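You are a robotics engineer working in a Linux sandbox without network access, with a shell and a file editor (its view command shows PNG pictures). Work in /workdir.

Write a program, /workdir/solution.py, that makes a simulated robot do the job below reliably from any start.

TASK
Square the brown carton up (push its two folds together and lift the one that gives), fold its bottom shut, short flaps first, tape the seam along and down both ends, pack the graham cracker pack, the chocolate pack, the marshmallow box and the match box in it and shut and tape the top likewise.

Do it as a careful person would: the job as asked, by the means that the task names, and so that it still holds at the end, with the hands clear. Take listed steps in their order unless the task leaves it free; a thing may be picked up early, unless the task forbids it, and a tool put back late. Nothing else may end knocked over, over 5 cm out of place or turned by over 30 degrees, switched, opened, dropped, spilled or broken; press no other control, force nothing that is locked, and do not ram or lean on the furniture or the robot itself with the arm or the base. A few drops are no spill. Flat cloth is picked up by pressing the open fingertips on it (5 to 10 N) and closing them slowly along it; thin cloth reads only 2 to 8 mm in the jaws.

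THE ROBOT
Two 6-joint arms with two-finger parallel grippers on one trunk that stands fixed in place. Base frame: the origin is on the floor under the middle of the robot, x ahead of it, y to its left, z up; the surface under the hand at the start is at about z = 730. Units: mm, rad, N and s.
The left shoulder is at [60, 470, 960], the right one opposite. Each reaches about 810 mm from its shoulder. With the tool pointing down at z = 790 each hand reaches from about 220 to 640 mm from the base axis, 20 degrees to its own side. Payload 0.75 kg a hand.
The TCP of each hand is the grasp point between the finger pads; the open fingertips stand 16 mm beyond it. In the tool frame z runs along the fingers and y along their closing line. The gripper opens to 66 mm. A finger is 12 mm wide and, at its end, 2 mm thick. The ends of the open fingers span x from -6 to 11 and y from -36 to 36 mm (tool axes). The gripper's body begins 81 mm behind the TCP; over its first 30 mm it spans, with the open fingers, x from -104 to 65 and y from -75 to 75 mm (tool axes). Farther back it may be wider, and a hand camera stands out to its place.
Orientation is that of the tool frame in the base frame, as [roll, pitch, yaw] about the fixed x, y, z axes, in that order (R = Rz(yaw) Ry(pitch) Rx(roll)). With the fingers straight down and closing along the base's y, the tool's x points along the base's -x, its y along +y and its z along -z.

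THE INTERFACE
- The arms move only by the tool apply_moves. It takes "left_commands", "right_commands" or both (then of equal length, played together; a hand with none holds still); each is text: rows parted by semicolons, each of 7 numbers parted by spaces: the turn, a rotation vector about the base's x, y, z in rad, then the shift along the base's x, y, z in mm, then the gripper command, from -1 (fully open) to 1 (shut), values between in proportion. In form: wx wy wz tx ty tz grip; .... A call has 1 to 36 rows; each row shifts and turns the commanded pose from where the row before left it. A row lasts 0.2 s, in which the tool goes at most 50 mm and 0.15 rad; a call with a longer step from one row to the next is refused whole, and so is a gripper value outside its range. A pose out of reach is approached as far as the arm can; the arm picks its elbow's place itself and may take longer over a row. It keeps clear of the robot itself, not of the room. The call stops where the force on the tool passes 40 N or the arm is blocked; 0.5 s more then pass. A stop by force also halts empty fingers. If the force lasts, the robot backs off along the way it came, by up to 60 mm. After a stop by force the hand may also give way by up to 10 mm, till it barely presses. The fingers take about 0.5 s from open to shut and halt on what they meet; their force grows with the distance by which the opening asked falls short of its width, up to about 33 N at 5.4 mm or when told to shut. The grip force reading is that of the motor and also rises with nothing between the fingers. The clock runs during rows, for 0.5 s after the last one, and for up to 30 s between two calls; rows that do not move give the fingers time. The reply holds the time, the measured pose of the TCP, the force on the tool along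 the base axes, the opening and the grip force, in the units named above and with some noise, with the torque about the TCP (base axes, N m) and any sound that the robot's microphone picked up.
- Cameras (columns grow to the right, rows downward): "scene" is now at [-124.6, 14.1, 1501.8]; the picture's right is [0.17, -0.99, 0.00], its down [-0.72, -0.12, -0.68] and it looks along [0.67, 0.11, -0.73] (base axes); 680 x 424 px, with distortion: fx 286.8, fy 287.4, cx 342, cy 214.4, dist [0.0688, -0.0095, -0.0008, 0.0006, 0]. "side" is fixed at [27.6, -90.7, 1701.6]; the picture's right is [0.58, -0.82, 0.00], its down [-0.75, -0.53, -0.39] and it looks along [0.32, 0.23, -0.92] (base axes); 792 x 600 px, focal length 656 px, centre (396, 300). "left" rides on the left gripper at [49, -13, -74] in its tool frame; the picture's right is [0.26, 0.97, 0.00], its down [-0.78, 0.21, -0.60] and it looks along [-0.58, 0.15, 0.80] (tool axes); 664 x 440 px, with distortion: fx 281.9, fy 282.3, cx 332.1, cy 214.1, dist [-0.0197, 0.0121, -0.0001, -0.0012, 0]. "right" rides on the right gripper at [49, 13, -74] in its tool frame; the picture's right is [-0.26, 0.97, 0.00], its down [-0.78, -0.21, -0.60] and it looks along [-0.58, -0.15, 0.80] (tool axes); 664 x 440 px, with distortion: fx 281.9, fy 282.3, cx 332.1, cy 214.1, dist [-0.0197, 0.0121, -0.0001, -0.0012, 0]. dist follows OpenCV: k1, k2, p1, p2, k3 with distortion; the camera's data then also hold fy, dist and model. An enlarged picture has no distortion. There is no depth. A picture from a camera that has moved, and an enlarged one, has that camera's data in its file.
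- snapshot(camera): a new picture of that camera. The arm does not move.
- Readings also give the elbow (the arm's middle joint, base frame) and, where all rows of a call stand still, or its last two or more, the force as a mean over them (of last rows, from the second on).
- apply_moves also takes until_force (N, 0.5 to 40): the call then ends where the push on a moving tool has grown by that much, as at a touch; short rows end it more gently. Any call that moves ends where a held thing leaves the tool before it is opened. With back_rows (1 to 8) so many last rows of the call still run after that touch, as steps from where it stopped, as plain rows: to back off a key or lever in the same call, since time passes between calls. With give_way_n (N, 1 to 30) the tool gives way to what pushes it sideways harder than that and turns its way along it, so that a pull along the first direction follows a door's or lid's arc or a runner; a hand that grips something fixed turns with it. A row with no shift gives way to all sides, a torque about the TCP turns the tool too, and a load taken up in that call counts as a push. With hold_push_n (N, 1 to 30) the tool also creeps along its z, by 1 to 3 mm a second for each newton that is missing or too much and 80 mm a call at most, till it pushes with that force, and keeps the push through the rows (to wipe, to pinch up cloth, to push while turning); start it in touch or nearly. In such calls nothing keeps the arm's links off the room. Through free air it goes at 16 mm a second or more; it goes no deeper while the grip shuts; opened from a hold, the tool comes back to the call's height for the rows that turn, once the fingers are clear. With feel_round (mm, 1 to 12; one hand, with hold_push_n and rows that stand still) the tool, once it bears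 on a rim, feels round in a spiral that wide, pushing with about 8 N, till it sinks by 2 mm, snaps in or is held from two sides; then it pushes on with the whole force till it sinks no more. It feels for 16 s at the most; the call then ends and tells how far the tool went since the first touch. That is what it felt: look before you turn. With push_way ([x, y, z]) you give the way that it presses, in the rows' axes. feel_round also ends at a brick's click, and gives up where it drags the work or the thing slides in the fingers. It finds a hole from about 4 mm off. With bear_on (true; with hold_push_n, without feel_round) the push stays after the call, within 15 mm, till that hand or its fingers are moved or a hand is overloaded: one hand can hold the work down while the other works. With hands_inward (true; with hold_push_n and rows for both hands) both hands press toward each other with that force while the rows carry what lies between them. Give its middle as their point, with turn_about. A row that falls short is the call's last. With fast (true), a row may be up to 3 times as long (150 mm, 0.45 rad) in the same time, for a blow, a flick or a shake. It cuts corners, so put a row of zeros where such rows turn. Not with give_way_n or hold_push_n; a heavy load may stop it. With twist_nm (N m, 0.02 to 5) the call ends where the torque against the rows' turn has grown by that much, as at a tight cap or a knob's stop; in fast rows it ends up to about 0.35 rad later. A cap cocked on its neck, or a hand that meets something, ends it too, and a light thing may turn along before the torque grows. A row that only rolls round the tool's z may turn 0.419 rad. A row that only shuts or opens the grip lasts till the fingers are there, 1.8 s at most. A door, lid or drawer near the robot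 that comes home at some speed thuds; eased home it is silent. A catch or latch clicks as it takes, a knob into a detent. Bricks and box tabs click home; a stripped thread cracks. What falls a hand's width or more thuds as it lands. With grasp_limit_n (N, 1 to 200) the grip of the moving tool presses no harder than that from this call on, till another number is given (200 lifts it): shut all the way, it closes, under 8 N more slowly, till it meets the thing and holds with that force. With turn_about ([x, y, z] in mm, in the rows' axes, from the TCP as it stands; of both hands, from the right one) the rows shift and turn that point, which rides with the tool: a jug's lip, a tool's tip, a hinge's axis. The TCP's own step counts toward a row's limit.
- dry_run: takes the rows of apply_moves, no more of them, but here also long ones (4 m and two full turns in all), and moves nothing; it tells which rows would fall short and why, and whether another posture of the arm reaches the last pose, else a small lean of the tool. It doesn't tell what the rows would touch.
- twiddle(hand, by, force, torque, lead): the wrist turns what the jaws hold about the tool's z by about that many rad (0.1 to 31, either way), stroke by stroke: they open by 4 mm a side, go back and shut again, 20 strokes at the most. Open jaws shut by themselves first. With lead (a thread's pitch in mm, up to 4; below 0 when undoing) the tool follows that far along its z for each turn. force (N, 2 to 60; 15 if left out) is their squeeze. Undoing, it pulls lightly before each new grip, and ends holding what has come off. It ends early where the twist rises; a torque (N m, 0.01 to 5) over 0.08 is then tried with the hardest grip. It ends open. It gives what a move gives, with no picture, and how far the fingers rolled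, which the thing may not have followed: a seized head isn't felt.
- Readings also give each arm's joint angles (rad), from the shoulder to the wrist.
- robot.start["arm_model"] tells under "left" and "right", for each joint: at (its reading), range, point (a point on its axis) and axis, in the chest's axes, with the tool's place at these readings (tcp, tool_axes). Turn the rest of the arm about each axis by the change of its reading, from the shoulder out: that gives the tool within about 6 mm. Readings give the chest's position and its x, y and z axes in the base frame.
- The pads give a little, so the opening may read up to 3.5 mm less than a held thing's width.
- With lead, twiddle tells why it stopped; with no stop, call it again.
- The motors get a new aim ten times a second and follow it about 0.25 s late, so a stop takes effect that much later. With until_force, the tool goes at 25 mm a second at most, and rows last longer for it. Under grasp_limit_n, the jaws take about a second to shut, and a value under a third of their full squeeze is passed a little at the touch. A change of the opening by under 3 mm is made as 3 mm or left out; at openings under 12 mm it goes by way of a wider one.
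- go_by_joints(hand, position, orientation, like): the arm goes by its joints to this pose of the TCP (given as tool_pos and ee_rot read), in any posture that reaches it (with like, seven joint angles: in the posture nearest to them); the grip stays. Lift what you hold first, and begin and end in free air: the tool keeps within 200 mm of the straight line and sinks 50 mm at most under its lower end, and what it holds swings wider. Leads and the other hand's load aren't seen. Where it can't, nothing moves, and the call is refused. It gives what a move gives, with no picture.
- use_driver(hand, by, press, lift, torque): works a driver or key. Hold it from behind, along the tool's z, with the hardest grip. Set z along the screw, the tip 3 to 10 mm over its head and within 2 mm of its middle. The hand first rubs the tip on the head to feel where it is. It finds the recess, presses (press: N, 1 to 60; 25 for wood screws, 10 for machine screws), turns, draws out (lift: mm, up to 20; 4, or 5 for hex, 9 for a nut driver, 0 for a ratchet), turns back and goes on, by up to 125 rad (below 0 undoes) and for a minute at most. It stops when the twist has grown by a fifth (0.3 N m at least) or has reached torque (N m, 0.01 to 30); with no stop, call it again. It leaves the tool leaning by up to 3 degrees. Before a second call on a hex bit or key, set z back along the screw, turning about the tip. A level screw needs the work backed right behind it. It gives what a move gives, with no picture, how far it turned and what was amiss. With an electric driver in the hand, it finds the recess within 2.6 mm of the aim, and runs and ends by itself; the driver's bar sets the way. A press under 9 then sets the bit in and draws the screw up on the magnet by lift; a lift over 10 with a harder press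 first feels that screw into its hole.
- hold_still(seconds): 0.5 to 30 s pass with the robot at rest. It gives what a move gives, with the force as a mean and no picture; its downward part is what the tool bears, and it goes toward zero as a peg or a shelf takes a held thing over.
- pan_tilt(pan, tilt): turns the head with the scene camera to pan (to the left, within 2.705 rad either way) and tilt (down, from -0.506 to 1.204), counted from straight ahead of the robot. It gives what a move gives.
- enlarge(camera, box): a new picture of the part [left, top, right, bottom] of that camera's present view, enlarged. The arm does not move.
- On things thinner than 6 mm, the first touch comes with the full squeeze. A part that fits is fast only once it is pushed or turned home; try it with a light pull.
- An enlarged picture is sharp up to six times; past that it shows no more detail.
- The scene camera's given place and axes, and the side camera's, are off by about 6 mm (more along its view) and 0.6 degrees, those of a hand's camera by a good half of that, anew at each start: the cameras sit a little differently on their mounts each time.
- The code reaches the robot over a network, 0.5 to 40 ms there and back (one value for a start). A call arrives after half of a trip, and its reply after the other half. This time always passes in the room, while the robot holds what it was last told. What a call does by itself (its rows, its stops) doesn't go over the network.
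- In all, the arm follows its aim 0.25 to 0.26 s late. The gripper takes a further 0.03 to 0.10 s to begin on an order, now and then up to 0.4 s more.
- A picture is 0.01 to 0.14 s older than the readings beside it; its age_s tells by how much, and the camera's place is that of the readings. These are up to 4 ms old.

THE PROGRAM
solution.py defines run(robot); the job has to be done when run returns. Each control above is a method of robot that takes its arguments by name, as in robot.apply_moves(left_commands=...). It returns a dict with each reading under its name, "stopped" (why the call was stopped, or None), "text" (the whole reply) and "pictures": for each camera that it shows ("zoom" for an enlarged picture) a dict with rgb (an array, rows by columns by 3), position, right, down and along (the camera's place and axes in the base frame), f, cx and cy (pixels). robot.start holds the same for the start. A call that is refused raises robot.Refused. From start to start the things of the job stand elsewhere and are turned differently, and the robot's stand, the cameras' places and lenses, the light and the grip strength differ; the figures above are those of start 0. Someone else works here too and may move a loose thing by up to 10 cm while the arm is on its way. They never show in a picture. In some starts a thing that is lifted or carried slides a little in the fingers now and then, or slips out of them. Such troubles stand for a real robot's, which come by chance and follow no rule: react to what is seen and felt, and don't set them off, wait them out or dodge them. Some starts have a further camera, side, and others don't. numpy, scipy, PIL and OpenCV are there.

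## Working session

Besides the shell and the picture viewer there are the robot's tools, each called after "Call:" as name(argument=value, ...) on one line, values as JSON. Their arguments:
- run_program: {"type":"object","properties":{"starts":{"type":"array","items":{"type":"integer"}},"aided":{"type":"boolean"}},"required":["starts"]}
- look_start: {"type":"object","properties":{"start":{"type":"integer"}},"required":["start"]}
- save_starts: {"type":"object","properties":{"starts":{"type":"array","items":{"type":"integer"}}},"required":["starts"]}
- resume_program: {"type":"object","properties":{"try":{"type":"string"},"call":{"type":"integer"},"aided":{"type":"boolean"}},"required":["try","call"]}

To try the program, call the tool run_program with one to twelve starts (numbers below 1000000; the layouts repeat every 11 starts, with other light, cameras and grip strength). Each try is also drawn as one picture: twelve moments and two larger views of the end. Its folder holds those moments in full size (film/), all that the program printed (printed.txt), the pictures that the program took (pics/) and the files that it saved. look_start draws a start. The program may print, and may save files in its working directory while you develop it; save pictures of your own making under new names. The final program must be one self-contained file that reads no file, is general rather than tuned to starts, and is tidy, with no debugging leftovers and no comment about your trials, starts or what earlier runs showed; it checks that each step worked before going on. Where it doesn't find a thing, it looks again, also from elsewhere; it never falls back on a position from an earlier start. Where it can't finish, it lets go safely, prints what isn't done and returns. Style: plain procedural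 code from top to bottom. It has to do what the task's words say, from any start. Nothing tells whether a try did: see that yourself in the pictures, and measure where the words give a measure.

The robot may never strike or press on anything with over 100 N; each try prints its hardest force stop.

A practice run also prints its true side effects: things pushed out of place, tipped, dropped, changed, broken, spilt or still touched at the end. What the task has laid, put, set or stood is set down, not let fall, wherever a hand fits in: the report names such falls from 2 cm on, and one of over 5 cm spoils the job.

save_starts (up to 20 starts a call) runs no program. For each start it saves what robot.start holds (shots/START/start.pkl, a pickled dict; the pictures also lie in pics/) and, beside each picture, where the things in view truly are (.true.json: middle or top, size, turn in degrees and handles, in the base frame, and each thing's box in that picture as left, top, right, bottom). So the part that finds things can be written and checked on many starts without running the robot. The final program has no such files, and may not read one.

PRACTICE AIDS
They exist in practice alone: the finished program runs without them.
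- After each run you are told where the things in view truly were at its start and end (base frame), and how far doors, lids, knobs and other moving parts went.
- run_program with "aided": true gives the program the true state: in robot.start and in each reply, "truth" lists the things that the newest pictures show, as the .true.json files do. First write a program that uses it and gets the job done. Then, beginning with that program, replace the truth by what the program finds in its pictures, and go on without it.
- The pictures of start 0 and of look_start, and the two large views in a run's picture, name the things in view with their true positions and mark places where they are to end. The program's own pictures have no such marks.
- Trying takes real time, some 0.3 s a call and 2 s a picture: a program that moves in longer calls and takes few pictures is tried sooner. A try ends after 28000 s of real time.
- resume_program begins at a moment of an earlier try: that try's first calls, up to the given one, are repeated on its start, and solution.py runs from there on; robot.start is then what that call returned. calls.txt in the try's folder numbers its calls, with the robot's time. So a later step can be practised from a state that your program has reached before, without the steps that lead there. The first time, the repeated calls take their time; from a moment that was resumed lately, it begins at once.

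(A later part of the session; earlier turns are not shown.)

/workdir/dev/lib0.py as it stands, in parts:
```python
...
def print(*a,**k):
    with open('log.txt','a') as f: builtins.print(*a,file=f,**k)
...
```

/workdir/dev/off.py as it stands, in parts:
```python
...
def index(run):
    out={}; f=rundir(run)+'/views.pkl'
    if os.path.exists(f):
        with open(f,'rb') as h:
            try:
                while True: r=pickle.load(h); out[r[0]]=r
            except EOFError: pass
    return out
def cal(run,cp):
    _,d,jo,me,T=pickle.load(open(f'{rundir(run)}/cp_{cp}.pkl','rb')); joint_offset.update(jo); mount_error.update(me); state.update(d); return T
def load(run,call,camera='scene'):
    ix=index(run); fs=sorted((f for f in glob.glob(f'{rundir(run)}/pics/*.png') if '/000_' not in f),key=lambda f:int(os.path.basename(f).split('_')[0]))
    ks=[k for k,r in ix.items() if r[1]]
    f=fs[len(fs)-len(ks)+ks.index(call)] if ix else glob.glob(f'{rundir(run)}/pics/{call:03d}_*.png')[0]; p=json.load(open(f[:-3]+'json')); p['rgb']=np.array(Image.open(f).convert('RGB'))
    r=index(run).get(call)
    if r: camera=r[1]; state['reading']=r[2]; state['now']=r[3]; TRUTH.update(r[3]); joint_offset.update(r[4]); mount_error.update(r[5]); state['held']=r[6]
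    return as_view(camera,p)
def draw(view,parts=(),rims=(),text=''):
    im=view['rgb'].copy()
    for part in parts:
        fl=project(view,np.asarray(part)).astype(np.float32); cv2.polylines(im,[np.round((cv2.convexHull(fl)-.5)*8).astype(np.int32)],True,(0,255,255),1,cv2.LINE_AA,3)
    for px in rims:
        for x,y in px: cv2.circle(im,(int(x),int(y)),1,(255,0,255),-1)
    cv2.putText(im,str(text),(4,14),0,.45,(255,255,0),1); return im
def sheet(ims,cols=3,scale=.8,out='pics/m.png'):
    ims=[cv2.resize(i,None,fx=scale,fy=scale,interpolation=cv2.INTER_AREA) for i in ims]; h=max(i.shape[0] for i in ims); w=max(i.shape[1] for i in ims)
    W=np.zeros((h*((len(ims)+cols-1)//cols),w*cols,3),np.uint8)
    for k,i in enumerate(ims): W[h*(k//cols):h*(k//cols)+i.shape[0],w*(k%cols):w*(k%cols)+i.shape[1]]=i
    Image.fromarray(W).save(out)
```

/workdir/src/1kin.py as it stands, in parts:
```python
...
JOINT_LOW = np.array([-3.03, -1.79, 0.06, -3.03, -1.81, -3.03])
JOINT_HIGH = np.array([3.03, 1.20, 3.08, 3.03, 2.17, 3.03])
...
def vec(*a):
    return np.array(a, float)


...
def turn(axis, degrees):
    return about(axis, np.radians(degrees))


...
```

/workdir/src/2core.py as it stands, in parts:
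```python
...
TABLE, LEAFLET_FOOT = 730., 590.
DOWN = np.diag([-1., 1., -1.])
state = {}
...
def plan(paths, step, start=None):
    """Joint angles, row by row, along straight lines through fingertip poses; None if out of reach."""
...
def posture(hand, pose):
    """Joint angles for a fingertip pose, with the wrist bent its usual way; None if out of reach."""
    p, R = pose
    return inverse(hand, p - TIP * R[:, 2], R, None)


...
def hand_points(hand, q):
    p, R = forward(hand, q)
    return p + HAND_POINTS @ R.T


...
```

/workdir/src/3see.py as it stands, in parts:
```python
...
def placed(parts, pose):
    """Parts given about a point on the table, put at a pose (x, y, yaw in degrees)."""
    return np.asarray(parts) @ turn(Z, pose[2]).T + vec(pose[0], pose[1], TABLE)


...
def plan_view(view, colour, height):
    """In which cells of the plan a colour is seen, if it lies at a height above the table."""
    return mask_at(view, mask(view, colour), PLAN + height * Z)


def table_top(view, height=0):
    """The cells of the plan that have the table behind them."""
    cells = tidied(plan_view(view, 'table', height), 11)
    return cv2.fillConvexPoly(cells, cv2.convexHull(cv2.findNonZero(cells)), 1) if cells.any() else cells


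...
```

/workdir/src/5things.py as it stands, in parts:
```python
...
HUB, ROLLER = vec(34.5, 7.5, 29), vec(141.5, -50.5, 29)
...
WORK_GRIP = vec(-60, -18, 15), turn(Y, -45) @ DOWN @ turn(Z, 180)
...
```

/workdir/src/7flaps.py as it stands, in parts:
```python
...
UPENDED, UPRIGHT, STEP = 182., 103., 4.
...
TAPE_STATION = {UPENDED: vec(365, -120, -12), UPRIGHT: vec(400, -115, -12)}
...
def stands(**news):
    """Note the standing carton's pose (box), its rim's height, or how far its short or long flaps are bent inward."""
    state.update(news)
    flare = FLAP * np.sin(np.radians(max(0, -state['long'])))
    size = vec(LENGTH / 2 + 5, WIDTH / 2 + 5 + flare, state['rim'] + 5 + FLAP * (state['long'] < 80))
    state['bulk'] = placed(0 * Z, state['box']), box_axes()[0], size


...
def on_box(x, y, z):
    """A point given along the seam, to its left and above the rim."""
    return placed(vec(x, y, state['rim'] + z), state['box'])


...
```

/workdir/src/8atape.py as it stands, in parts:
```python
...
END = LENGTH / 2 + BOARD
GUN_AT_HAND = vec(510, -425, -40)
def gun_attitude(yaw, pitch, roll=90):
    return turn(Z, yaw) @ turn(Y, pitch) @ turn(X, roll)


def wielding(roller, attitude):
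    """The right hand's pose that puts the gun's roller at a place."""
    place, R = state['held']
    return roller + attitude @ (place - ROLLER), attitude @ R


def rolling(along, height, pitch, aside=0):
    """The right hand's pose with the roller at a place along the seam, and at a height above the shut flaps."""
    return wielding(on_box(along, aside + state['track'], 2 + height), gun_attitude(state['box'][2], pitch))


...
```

View /workdir/pics/m.png

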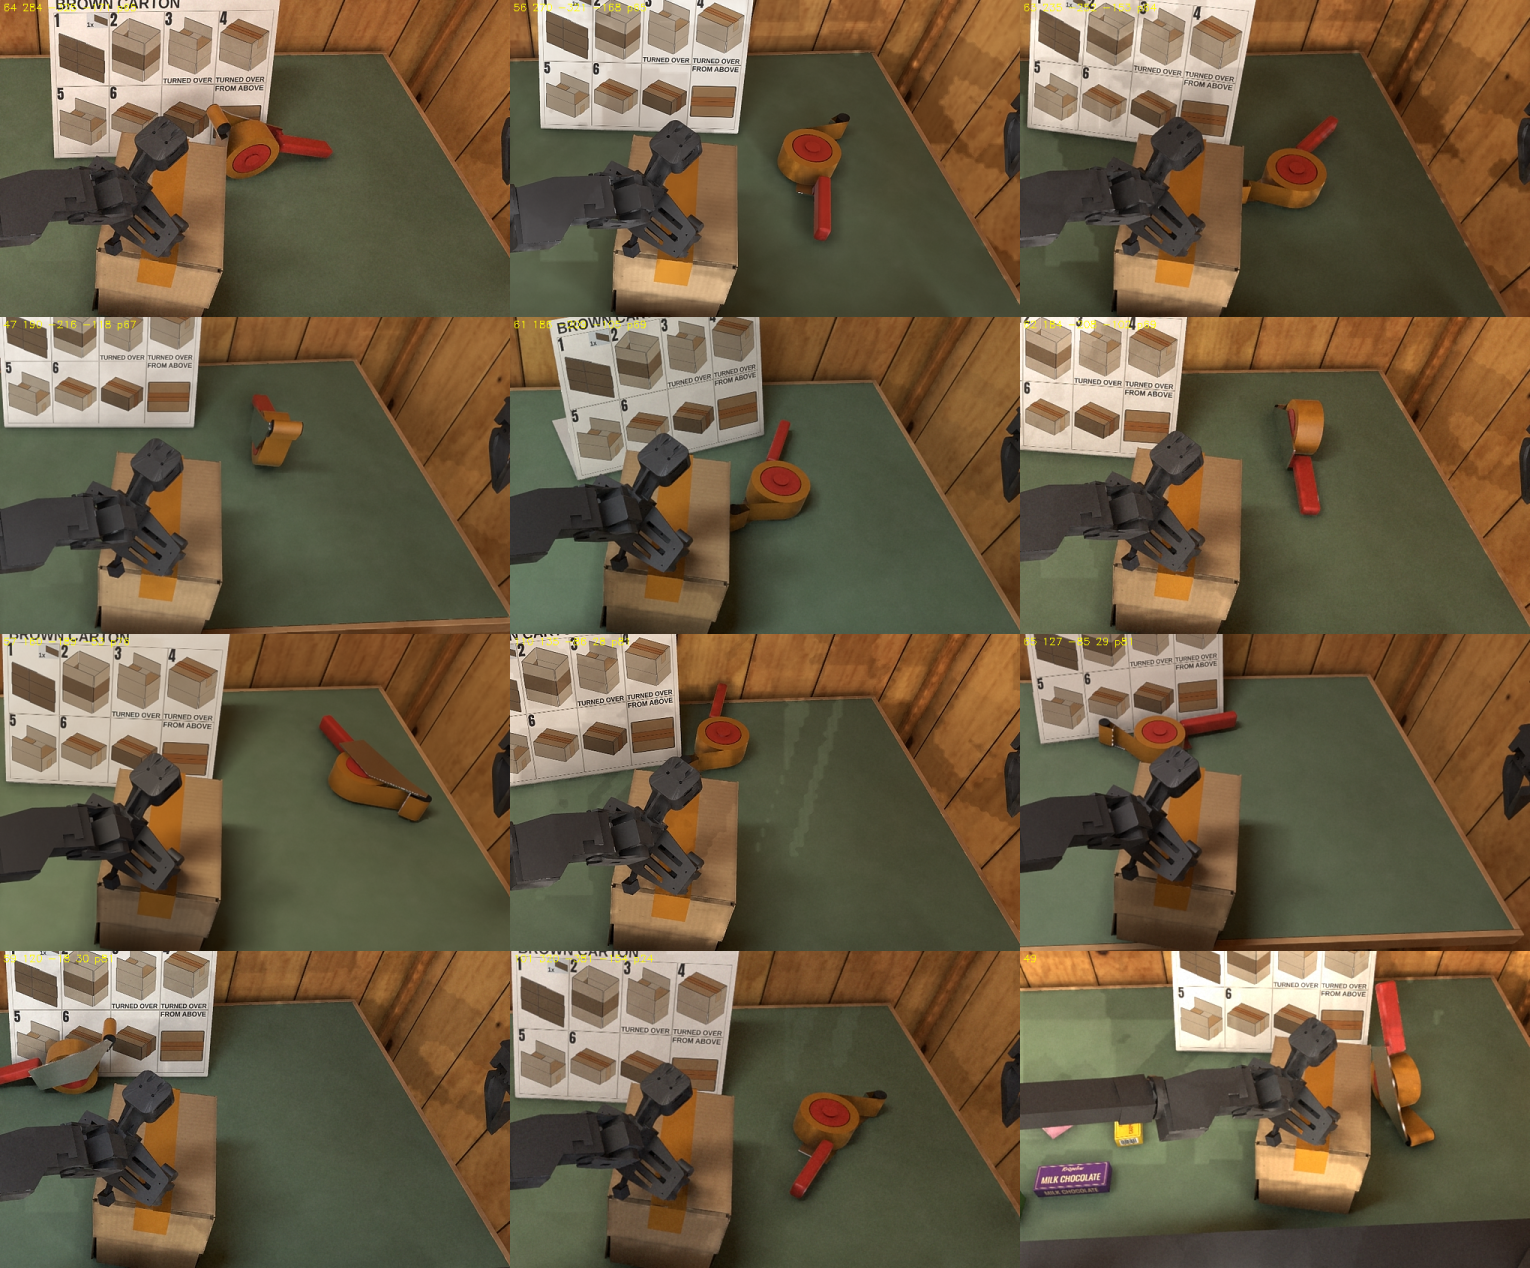

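```bash
cd /workdir && cat > /tmp/v3.py <<'E'
exec(open('/workdir/dev/off.py').read())
import re
ims=[]
for st in (64,63,47,62,57,110,65,59,49):
    run=f'108_start{st}'
    d=f'runs/{run}'
    rundir=lambda r,d=d:d
    cal(run,'tape_seam'); ix=index(run)
    c=[k for k,r in ix.items() if r[1]=='right'][-1]
    ims.append(draw(load(run,c),text=f'{st} {c}'))
sheet(ims,3,.75)
E
python3 -W ignore /tmp/v3.py; grep -n -B6 -A3 "held thing" runs/108_start49/log.txt | cut -c1-200
```

```text
81-    top read 49 2 13 p74 true 48 -3 12 p75 tq -0.17 gap 21.8 rip, rip, rip
82-   box scene [ 374.9 -116.5  -10.9] [0.6 0.5 0.4] [135, 135] 461 0 true [ 375. -114.] -11 bbf=90 fbf=90 lbf=90 lw=90 rbf=90 rw=90
83-    top read -110 2 9 p63 true -94 2 12 p58 tq -0.56 gap 22.6 rip, rip, rip, rip, rip rip, rip
84-   holding l tip[ 406.  -127.5  920.3] err[ 1.7 -5.4 23.8] F[ 1.  0. 13.] gap66.0 rip
85-    press 5 read -123 -4 -9 p24 true None tq 0.89 gap 23.3 rip
86-    down read -120 0 -40 p24 true -130 3 -65 p32 tq 1.01 gap 24.0 rip
87:   STOP stopped in row 29 (right hand): the held thing left the tool; the commanded pose is now the measured one [[0.05, -0.02, 1.75, 0.79, 1.08, -1.7]]
88-   box scene [ 375.3 -114.8  -10.9] [0.7 0.6 0.4] [115, 115] 436 0 true [ 376. -113.] -11 bbf=90 btf=2 rbf=90
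89-   tape [23 23 23 22 22 22 22 22 22 21 22 21 23 23 22 22 22 21 22 22 22 21 20 21 21 21 19 21 21 22 21 22 21 22 20 20 20 21 21 20 21 22 20 20 21 20 19 21 21 19 21 21 21 20 20 20 33]
90-   tape [23 23 22 21 21 21 22 22 22 21 21 22 22]
```

View /workdir/pics/m.png

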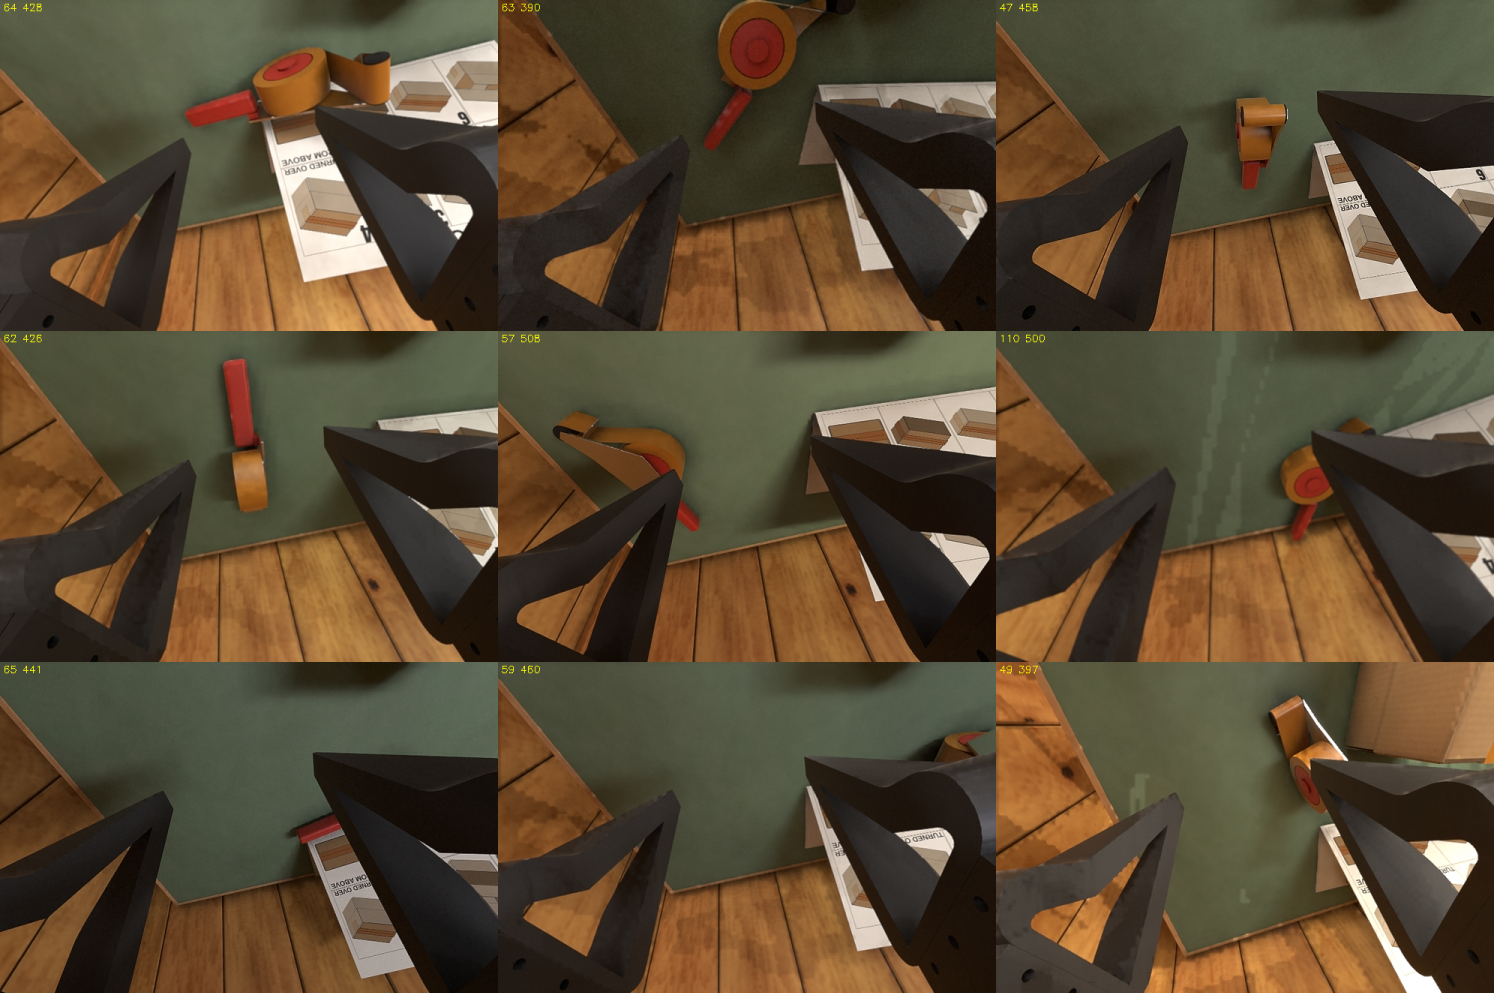

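```bash
cd /workdir && cat > /tmp/k1.py <<'E'
exec(open('/workdir/dev/off.py').read())
np.set_printoptions(precision=2)
def note(*a): pass
state.update(held=WORK_GRIP,track=0)
def nose(pose,P,a,b,via):
    poses=[]
    for part in np.linspace(0,1,11):
        att=gun_attitude(pose[2],P*part**a,90*part**b)
        h=ROLLER[2]*abs(att[2,2])+12*np.hypot(*att[2,:2])
        poses.append(wielding(placed(np.r_[ROLLER[:2],h],pose),att))
    return poses+[wielding(vec(*via,TABLE+55),gun_attitude(-15,P))]
for P,a,b in ((62,.7,1.5),(50,.7,1.5),(45,.7,1.5),(45,.5,1.5),(40,.5,1.5),(40,.5,2)):
  for rim in (UPENDED,UPRIGHT):
    worst=[9,9,0,999,999]; ok=True
    for d in [vec(0,0,0)]+[vec(x,y,w) for x in (-16,16) for y in (-16,16) for w in (-7,7)]:
        stands(box=TAPE_STATION[rim]+vec(10,0,0),rim=rim,short=90,long=90)
        path=nose(GUN_AT_HAND+d,P,a,b,(530,-380))+[rolling(END+25,0,P,-170),rolling(END+15,max(40,UPENDED-rim),80,-80)]
        pl=plan({'right':path},15,{'right':posture('right',path[0])})
        if not pl: ok=False; continue
        Q=np.array(pl['right']); H=np.array([hand_points('right',q) for q in Q])
        worst=[min(worst[0],np.abs(Q[:,4]).min()),min(worst[1],(Q-JOINT_LOW).min(),(JOINT_HIGH-Q).min()),max(worst[2],np.abs(np.diff(Q,axis=0)).max()),min(worst[3],H[8:,:,2].min()-TABLE),min(worst[4],np.maximum(H[...,0]-190,H[...,2]-836).min())]
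    print(P,a,b,rim,ok,len(Q),np.array(worst),Q[-14],Q[:,2].max())
E
python3 -W ignore /tmp/k1.py
```

```text
62 0.7 1.5 182.0 True 81 [ 0.4   0.44  0.19 80.62 95.03] [ 0.08 -0.23  2.08  0.9   0.82 -1.95] 2.197230563448442
62 0.7 1.5 103.0 True 78 [ 0.4   0.44  0.19 80.62 95.03] [ 0.07 -0.11  2.12  1.03  0.73 -2.13] 2.197230563448442
50 0.7 1.5 182.0 False 83 [  0.35   0.02   0.16  74.02 127.03] [ 0.28 -0.49  2.26  0.81  0.6  -1.88] 2.4296816613020664
50 0.7 1.5 103.0 False 78 [  0.35   0.02   0.17  74.02 127.03] [ 0.24 -0.28  2.36  1.3   0.47 -2.45] 2.4296816613020664
45 0.7 1.5 182.0 False 78 [  9   9   0 999 999] [ 0.24 -0.28  2.36  1.3   0.47 -2.45] 2.4296816613020664
45 0.7 1.5 103.0 False 78 [  9   9   0 999 999] [ 0.24 -0.28  2.36  1.3   0.47 -2.45] 2.4296816613020664
45 0.5 1.5 182.0 False 78 [  9   9   0 999 999] [ 0.24 -0.28  2.36  1.3   0.47 -2.45] 2.4296816613020664
45 0.5 1.5 103.0 False 78 [  9   9   0 999 999] [ 0.24 -0.28  2.36  1.3   0.47 -2.45] 2.4296816613020664
40 0.5 1.5 182.0 False 78 [  9   9   0 999 999] [ 0.24 -0.28  2.36  1.3   0.47 -2.45] 2.4296816613020664
40 0.5 1.5 103.0 False 78 [  9   9   0 999 999] [ 0.24 -0.28  2.36  1.3   0.47 -2.45] 2.4296816613020664
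40 0.5 2 182.0 False 78 [  9   9   0 999 999] [ 0.24 -0.28  2.36  1.3   0.47 -2.45] 2.4296816613020664
40 0.5 2 103.0 False 78 [  9   9   0 999 999] [ 0.24 -0.28  2.36  1.3   0.47 -2.45] 2.4296816613020664
```

```bash
cd /workdir && cat > /tmp/k2.py <<'E'
exec(open('/workdir/dev/off.py').read())
np.set_printoptions(precision=2)
def note(*a): pass
res=[]
for N in [(x,y) for x in (480,510,540) for y in (-300,-330,-360)]:
  for yaw in (30,40,50,60,70):
    u=turn(Z,yaw)@X; ax=np.cross(u,Z)
    row=[]
    for spin in (0,90,180,270):
        R=turn(Z,yaw)@DOWN@turn(Z,spin); best=0; m=0
        for last in (60,66,72,76):
            path=[(vec(*N,TABLE)+305*Z,R)]+[(vec(*N,TABLE)+turn(ax,t)@(265*Z)+8*Z,turn(ax,t)@R) for t in np.linspace(0,last,9)]
            path.append((path[-1][0]-45*path[-1][1][:,2]+15*Z,path[-1][1]))
            q=posture('right',path[0]); pl=q is not None and plan({'right':path},15,{'right':q})
            if pl:
                Q=np.array(pl['right']); best=last; m=min((Q-JOINT_LOW).min(),(JOINT_HIGH-Q).min()); low=min(hand_points('right',q)[:,2].min() for q in Q)-TABLE
        row.append(f'{best}/{m:.2f}/{low:.0f}' if best else '--')
    print(N,yaw,row, path[-2][0].round(), path[-2][1][:,2])
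E
python3 -W ignore /tmp/k2.py
```

```text
(480, -300) 30 ['--', '--', '--', '--'] [ 257. -429.  802.] [ 0.84  0.49 -0.24]
(480, -300) 40 ['60/0.21/135', '60/0.21/111', '60/0.20/108', '--'] [ 283. -465.  802.] [ 0.74  0.62 -0.24]
(480, -300) 50 ['66/0.12/97', '72/0.46/51', '72/0.38/27', '--'] [ 315. -497.  802.] [ 0.62  0.74 -0.24]
(480, -300) 60 ['76/0.07/33', '76/0.49/25', '76/0.49/-1', '--'] [ 351. -523.  802.] [ 0.49  0.84 -0.24]
(480, -300) 70 ['76/0.26/33', '76/0.41/25', '76/0.41/-1', '--'] [ 392. -542.  802.] [ 0.33  0.91 -0.24]
(480, -330) 30 ['--', '--', '--', '--'] [ 257. -459.  802.] [ 0.84  0.49 -0.24]
(480, -330) 40 ['60/0.29/135', '60/0.29/111', '60/0.26/108', '--'] [ 283. -495.  802.] [ 0.74  0.62 -0.24]
(480, -330) 50 ['72/0.01/59', '72/0.53/51', '72/0.44/27', '--'] [ 315. -527.  802.] [ 0.62  0.74 -0.24]
(480, -330) 60 ['76/0.13/33', '76/0.47/25', '76/0.47/-1', '--'] [ 351. -553.  802.] [ 0.49  0.84 -0.24]
(480, -330) 70 ['76/0.30/33', '76/0.38/25', '76/0.38/-1', '--'] [ 392. -572.  802.] [ 0.33  0.91 -0.24]
(480, -360) 30 ['--', '--', '--', '--'] [ 257. -489.  802.] [ 0.84  0.49 -0.24]
(480, -360) 40 ['66/0.05/97', '60/0.37/111', '60/0.33/108', '--'] [ 283. -525.  802.] [ 0.74  0.62 -0.24]
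(480, -360) 50 ['72/0.08/59', '72/0.55/51', '72/0.50/27', '--'] [ 315. -557.  802.] [ 0.62  0.74 -0.24]
(480, -360) 60 ['76/0.19/33', '76/0.44/25', '76/0.44/-1', '--'] [ 351. -583.  802.] [ 0.49  0.84 -0.24]
(480, -360) 70 ['76/0.34/33', '76/0.35/25', '76/0.35/-1', '--'] [ 392. -602.  802.] [ 0.33  0.91 -0.24]
(510, -300) 30 ['--', '--', '--', '--'] [ 287. -429.  802.] [ 0.84  0.49 -0.24]
(510, -300) 40 ['60/0.29/135', '66/0.27/85', '60/0.23/108', '--'] [ 313. -465.  802.] [ 0.74  0.62 -0.24]
(510, -300) 50 ['66/0.18/97', '76/0.44/25', '76/0.40/-1', '--'] [ 345. -497.  802.] [ 0.62  0.74 -0.24]
(510, -300) 60 ['76/0.13/33', '76/0.44/25', '76/0.44/-1', '--'] [ 381. -523.  802.] [ 0.49  0.84 -0.24]
(510, -300) 70 ['76/0.32/33', '76/0.38/25', '76/0.38/-1', '--'] [ 422. -542.  802.] [ 0.33  0.91 -0.24]
(510, -330) 30 ['--', '--', '--', '--'] [ 287. -459.  802.] [ 0.84  0.49 -0.24]
(510, -330) 40 ['66/0.03/97', '66/0.35/85', '60/0.28/108', '--'] [ 313. -495.  802.] [ 0.74  0.62 -0.24]
(510, -330) 50 ['72/0.06/59', '76/0.47/25', '76/0.46/-1', '--'] [ 345. -527.  802.] [ 0.62  0.74 -0.24]
(510, -330) 60 ['76/0.19/33', '76/0.45/25', '76/0.45/-1', '--'] [ 381. -553.  802.] [ 0.49  0.84 -0.24]
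(510, -330) 70 ['76/0.35/33', '76/0.35/25', '76/0.35/-1', '--'] [ 422. -572.  802.] [ 0.33  0.91 -0.24]
(510, -360) 30 ['60/0.19/135', '60/0.19/111', '60/0.17/108', '--'] [ 287. -489.  802.] [ 0.84  0.49 -0.24]
(510, -360) 40 ['66/0.10/97', '66/0.43/85', '60/0.35/108', '--'] [ 313. -525.  802.] [ 0.74  0.62 -0.24]
(510, -360) 50 ['76/0.05/33', '76/0.49/25', '76/0.49/-1', '--'] [ 345. -557.  802.] [ 0.62  0.74 -0.24]
(510, -360) 60 ['76/0.24/33', '76/0.42/25', '76/0.42/-1', '--'] [ 381. -583.  802.] [ 0.49  0.84 -0.24]
(510, -360) 70 ['76/0.31/33', '76/0.31/25', '76/0.31/-1', '--'] [ 422. -602.  802.] [ 0.33  0.91 -0.24]
(540, -300) 30 ['--', '--', '--', '--'] [ 317. -429.  802.] [ 0.84  0.49 -0.24]
(540, -300) 40 ['66/0.03/97', '72/0.34/51', '72/0.25/27', '--'] [ 343. -465.  802.] [ 0.74  0.62 -0.24]
(540, -300) 50 ['72/0.06/59', '76/0.34/25', '76/0.34/-1', '--'] [ 375. -497.  802.] [ 0.62  0.74 -0.24]
(540, -300) 60 ['76/0.20/33', '76/0.34/25', '76/0.34/-1', '--'] [ 411. -523.  802.] [ 0.49  0.84 -0.24]
(540, -300) 70 ['76/0.34/33', '76/0.34/25', '76/0.34/-1', '--'] [ 452. -542.  802.] [ 0.33  0.91 -0.24]
(540, -330) 30 ['60/0.19/135', '60/0.19/111', '60/0.13/108', '--'] [ 317. -459.  802.] [ 0.84  0.49 -0.24]
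(540, -330) 40 ['66/0.09/97', '72/0.38/51', '72/0.30/27', '--'] [ 343. -495.  802.] [ 0.74  0.62 -0.24]
(540, -330) 50 ['76/0.03/33', '76/0.38/25', '76/0.38/-1', '--'] [ 375. -527.  802.] [ 0.62  0.74 -0.24]
(540, -330) 60 ['76/0.25/33', '76/0.38/25', '76/0.38/-1', '--'] [ 411. -553.  802.] [ 0.49  0.84 -0.24]
(540, -330) 70 ['76/0.31/33', '76/0.31/25', '76/0.31/-1', '--'] [ 452. -572.  802.] [ 0.33  0.91 -0.24]
(540, -360) 30 ['60/0.25/135', '66/0.22/85', '60/0.19/108', '--'] [ 317. -489.  802.] [ 0.84  0.49 -0.24]
(540, -360) 40 ['66/0.15/97', '72/0.41/51', '72/0.36/27', '--'] [ 343. -525.  802.] [ 0.74  0.62 -0.24]
(540, -360) 50 ['76/0.10/33', '76/0.41/25', '76/0.41/-1', '--'] [ 375. -557.  802.] [ 0.62  0.74 -0.24]
(540, -360) 60 ['76/0.30/33', '76/0.40/25', '76/0.40/-1', '--'] [ 411. -583.  802.] [ 0.49  0.84 -0.24]
(540, -360) 70 ['76/0.27/33', '76/0.27/25', '76/0.27/-1', '--'] [ 452. -602.  802.] [ 0.33  0.91 -0.24]
```

```bash
cd /workdir && cat > /tmp/k1.py <<'E'
exec(open('/workdir/dev/off.py').read())
np.set_printoptions(precision=2)
def note(*a): pass
state.update(held=WORK_GRIP,track=0)
def nose(pose,P,Ro,a,b,via):
    poses=[]
    for part in np.linspace(0,1,11):
        att=gun_attitude(pose[2],P*part**a,Ro*part**b)
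        h=ROLLER[2]*abs(att[2,2])+12*np.hypot(*att[2,:2])
        poses.append(wielding(placed(np.r_[ROLLER[:2],h],pose),att))
    return poses+[wielding(vec(*via,TABLE+55),gun_attitude(-15,P,Ro))]
for P,Ro,a,b in ((62,90,.7,1.5),(52,80,.7,1.5),(50,75,.7,1.5),(48,70,.7,1.5),(45,70,.7,1.5),(45,60,.7,1.5),(40,60,.7,1.5)):
  for rim in (UPENDED,UPRIGHT):
    worst=[9,9,0,999,999]; ok=True
    for d in [vec(0,0,0)]+[vec(x,y,w) for x in (-16,16) for y in (-16,16) for w in (-7,7)]:
        stands(box=TAPE_STATION[rim]+vec(10,0,0),rim=rim,short=90,long=90)
        path=nose(GUN_AT_HAND+d,P,Ro,a,b,(530,-380))+[wielding(on_box(END+25,-170,2+UPENDED-rim),gun_attitude(-12,P,90)),rolling(END+15,max(40,UPENDED-rim),80,-80)]
        pl=plan({'right':path},15,{'right':posture('right',path[0])})
        if not pl: ok=False; continue
        Q=np.array(pl['right']); H=np.array([hand_points('right',q) for q in Q])
        worst=[min(worst[0],np.abs(Q[:,4]).min()),min(worst[1],(Q-JOINT_LOW).min(),(JOINT_HIGH-Q).min()),max(worst[2],np.abs(np.diff(Q,axis=0)).max()),min(worst[3],H[8:,:,2].min()-TABLE),min(worst[4],np.maximum(H[...,0]-190,H[...,2]-836).min())]
    print(P,Ro,a,b,rim,ok,len(Q),np.array(worst),'torque',round(np.cos(np.radians(P))*np.cos(np.radians(Ro)),2))
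E
python3 -W ignore /tmp/k1.py
```

```text
62 90 0.7 1.5 182.0 True 81 [ 0.4   0.44  0.19 80.62 95.03] torque 0.0
62 90 0.7 1.5 103.0 True 79 [ 0.4   0.44  0.19 80.62 95.03] torque 0.0
52 80 0.7 1.5 182.0 True 80 [ 0.32  0.26  0.14 70.47 95.03] torque 0.11
52 80 0.7 1.5 103.0 True 79 [ 0.32  0.26  0.14 70.47 95.03] torque 0.11
50 75 0.7 1.5 182.0 True 76 [ 0.32  0.24  0.17 80.06 95.03] torque 0.17
50 75 0.7 1.5 103.0 True 76 [ 0.32  0.24  0.17 80.06 95.03] torque 0.17
48 70 0.7 1.5 182.0 True 74 [ 0.32  0.23  0.16 77.58 95.03] torque 0.23
48 70 0.7 1.5 103.0 True 73 [ 0.32  0.23  0.16 77.58 95.03] torque 0.23
45 70 0.7 1.5 182.0 True 75 [ 0.24  0.08  0.15 73.85 95.03] torque 0.24
45 70 0.7 1.5 103.0 True 74 [ 0.24  0.08  0.15 73.85 95.03] torque 0.24
45 60 0.7 1.5 182.0 True 72 [ 0.34  0.26  0.15 73.82 95.03] torque 0.35
45 60 0.7 1.5 103.0 True 72 [ 0.34  0.26  0.15 73.82 95.03] torque 0.35
40 60 0.7 1.5 182.0 True 74 [ 0.19  0.03  0.15 67.54 95.03] torque 0.38
40 60 0.7 1.5 103.0 True 74 [ 0.19  0.03  0.15 67.54 95.03] torque 0.38
```

```bash
cd /workdir && cat > /tmp/k1.py <<'E'
exec(open('/workdir/dev/off.py').read())
np.set_printoptions(precision=2)
def note(*a): pass
state.update(held=WORK_GRIP,track=0)
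def nose(pose,P,Ro,a,b,via,W,c):
    poses=[]
    for part in np.linspace(0,1,11):
        att=gun_attitude(pose[2]+(W-pose[2])*part**c,P*part**a,Ro*part**b)
        h=ROLLER[2]*abs(att[2,2])+12*np.hypot(*att[2,:2])
        poses.append(wielding(placed(np.r_[ROLLER[:2],h],pose),att))
    return poses+[wielding(vec(*via,TABLE+55),gun_attitude(5,P,Ro))]
for P,Ro,a,b,W,c in [(P,Ro,.7,1.5,W,c) for P,Ro in ((48,90),(45,85)) for W in (-30,-15,0) for c in (2,)]:
  for rim in (UPENDED,):
   for via in ((540,-380),(570,-420)):
    worst=[9,9,0,999,999,0]; ok=True
    for d in [vec(0,0,0)]+[vec(x,y,w) for x in (-16,16) for y in (-16,16) for w in (-7,7)]:
        stands(box=TAPE_STATION[rim]+vec(10,0,0),rim=rim,short=90,long=90)
        path=nose(GUN_AT_HAND+d,P,Ro,a,b,via,W,c)+[wielding(on_box(END+25,-170,2+UPENDED-rim),gun_attitude(5,P,90)),rolling(END+15,max(40,UPENDED-rim),80,-80)]
        pl=plan({'right':path},15,{'right':posture('right',path[0])})
        if not pl: ok=False; continue
        Q=np.array(pl['right']); H=np.array([hand_points('right',q) for q in Q])
        worst=[min(worst[0],np.abs(Q[:,4]).min()),min(worst[1],(Q-JOINT_LOW).min(),(JOINT_HIGH-Q).min()),max(worst[2],np.abs(np.diff(Q,axis=0)).max()),min(worst[3],H[8:,:,2].min()-TABLE),min(worst[4],np.maximum(H[...,0]-190,H[...,2]-836).min()),max(worst[5],Q[:,1].max())]
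    print(P,Ro,W,c,via,ok,len(Q),np.array(worst))
E
python3 -W ignore /tmp/k1.py
```

```text
Traceback (most recent call last):
  File "/tmp/k1.py", line 23, in <module>
    print(P,Ro,W,c,via,ok,len(Q),np.array(worst))
                              ^
NameError: name 'Q' is not defined
```

```bash
cd /workdir && cat > /tmp/k1.py <<'E'
exec(open('/workdir/dev/off.py').read())
np.set_printoptions(precision=2)
def note(*a): pass
state.update(held=WORK_GRIP,track=0)
stands(box=TAPE_STATION[UPENDED]+vec(10,0,0),rim=UPENDED,short=90,long=90)
for P,Ro in ((48,90),(48,80),(48,70)):
  for W in (-40,-15,10):
    o=[]
    for at in ((585,-555,12),(620,-500,12),(560,-400,40),(530,-380,55),(540,-340,110),(520,-320,184)):
        q=posture('right',wielding(vec(*at)+TABLE*Z,gun_attitude(W,P,Ro)))
        o.append('--' if q is None else '%.2f %.2f %.2f'%tuple(q[3:]))
    print(P,Ro,W,' | '.join(o))
E
python3 -W ignore /tmp/k1.py
```

```text
48 90 -40 2.10 0.47 2.96 | 2.37 0.35 2.82 | -2.74 0.22 1.89 | -2.22 0.24 1.44 | -1.27 0.29 0.53 | -0.81 0.52 0.07
48 90 -15 -- | -- | -- | 1.64 0.56 -2.95 | 1.30 0.44 -2.46 | 0.75 0.51 -1.81
48 90 10 -- | -- | -- | -- | 1.16 1.11 -2.78 | 1.06 1.17 -2.50
48 80 -40 1.66 0.45 -3.02 | 1.75 0.31 -2.98 | 2.60 0.04 2.69 | -1.37 0.07 0.44 | -0.58 0.28 -0.30 | -0.45 0.55 -0.41
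48 80 -15 -- | 1.26 0.85 -2.98 | 1.36 0.64 -2.87 | 1.32 0.59 -2.77 | 1.01 0.56 -2.31 | 0.66 0.67 -1.85
48 80 10 -- | -- | -- | 1.05 1.15 -3.02 | 1.01 1.15 -2.77 | 0.94 1.24 -2.52
48 70 -40 1.25 0.48 -2.74 | 1.19 0.37 -2.55 | 0.63 0.17 -1.77 | 0.16 0.18 -1.23 | -0.13 0.39 -0.88 | -0.19 0.65 -0.79
48 70 -15 1.01 0.98 -3.01 | 1.06 0.87 -2.90 | 1.10 0.69 -2.74 | 1.06 0.65 -2.63 | 0.81 0.68 -2.24 | 0.58 0.82 -1.90
48 70 10 -- | -- | -- | 0.91 1.16 -3.01 | 0.88 1.19 -2.77 | 0.82 1.31 -2.54
```

```bash
cd /workdir && cp -r src dev/src_108 && cat > /tmp/c1.py <<'E'
exec(open('/workdir/dev/off.py').read())
import re,time
PLAN = np.stack(np.meshgrid(np.arange(150, 950, 2.), np.arange(-720, 560, 2.), [TABLE]), axis=-1)[:, :, 0]
def carved(views, colour):
    layers=[]
    for height in range(8,130,8):
        seen=sum(plan_view(view,colour,height)&(table_top(view,height)|(colour=='red')) for view in views)
        free=sum(plan_view(view,behind,height) for view in views for behind in ('table','paper'))
        layers.append(PLAN[(seen>1)&(free==0)]+height*Z)
    return np.concatenate(layers)
ims=[]
for st in (64,56,63,47,61,62,57,110,101):
    run=f'108_start{st}'; d=f'runs/{run}'; rundir=lambda r,d=d:d
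    cal(run,'tape_seam'); ix=index(run)
    c=[k for k,r in ix.items() if r[1]=='right'][-1]; s=[k for k,r in ix.items() if r[1]=='scene'][-1]
    views=[load(run,s),load(run,c)]; t=time.time()
    red,roll=carved(views,'red'),carved(views,'roll')
    im=np.zeros((400,400,3),np.uint8)
    for P,col in ((roll,(255,170,0)),(red,(255,0,0))):
        for p in P: im[int(950-p[0])//2,int(min(399,(50-p[1])//2))]=np.array(col)*(0.4+0.6*(p[2]-730)/130)
    cv2.putText(im,f'{st} {len(red)} {len(roll)} {time.time()-t:.1f}s',(4,14),0,.45,(255,255,0),1); ims.append(im)
sheet(ims,5,.75)
E
python3 -W ignore /tmp/c1.py
```

```text
(no output)
```

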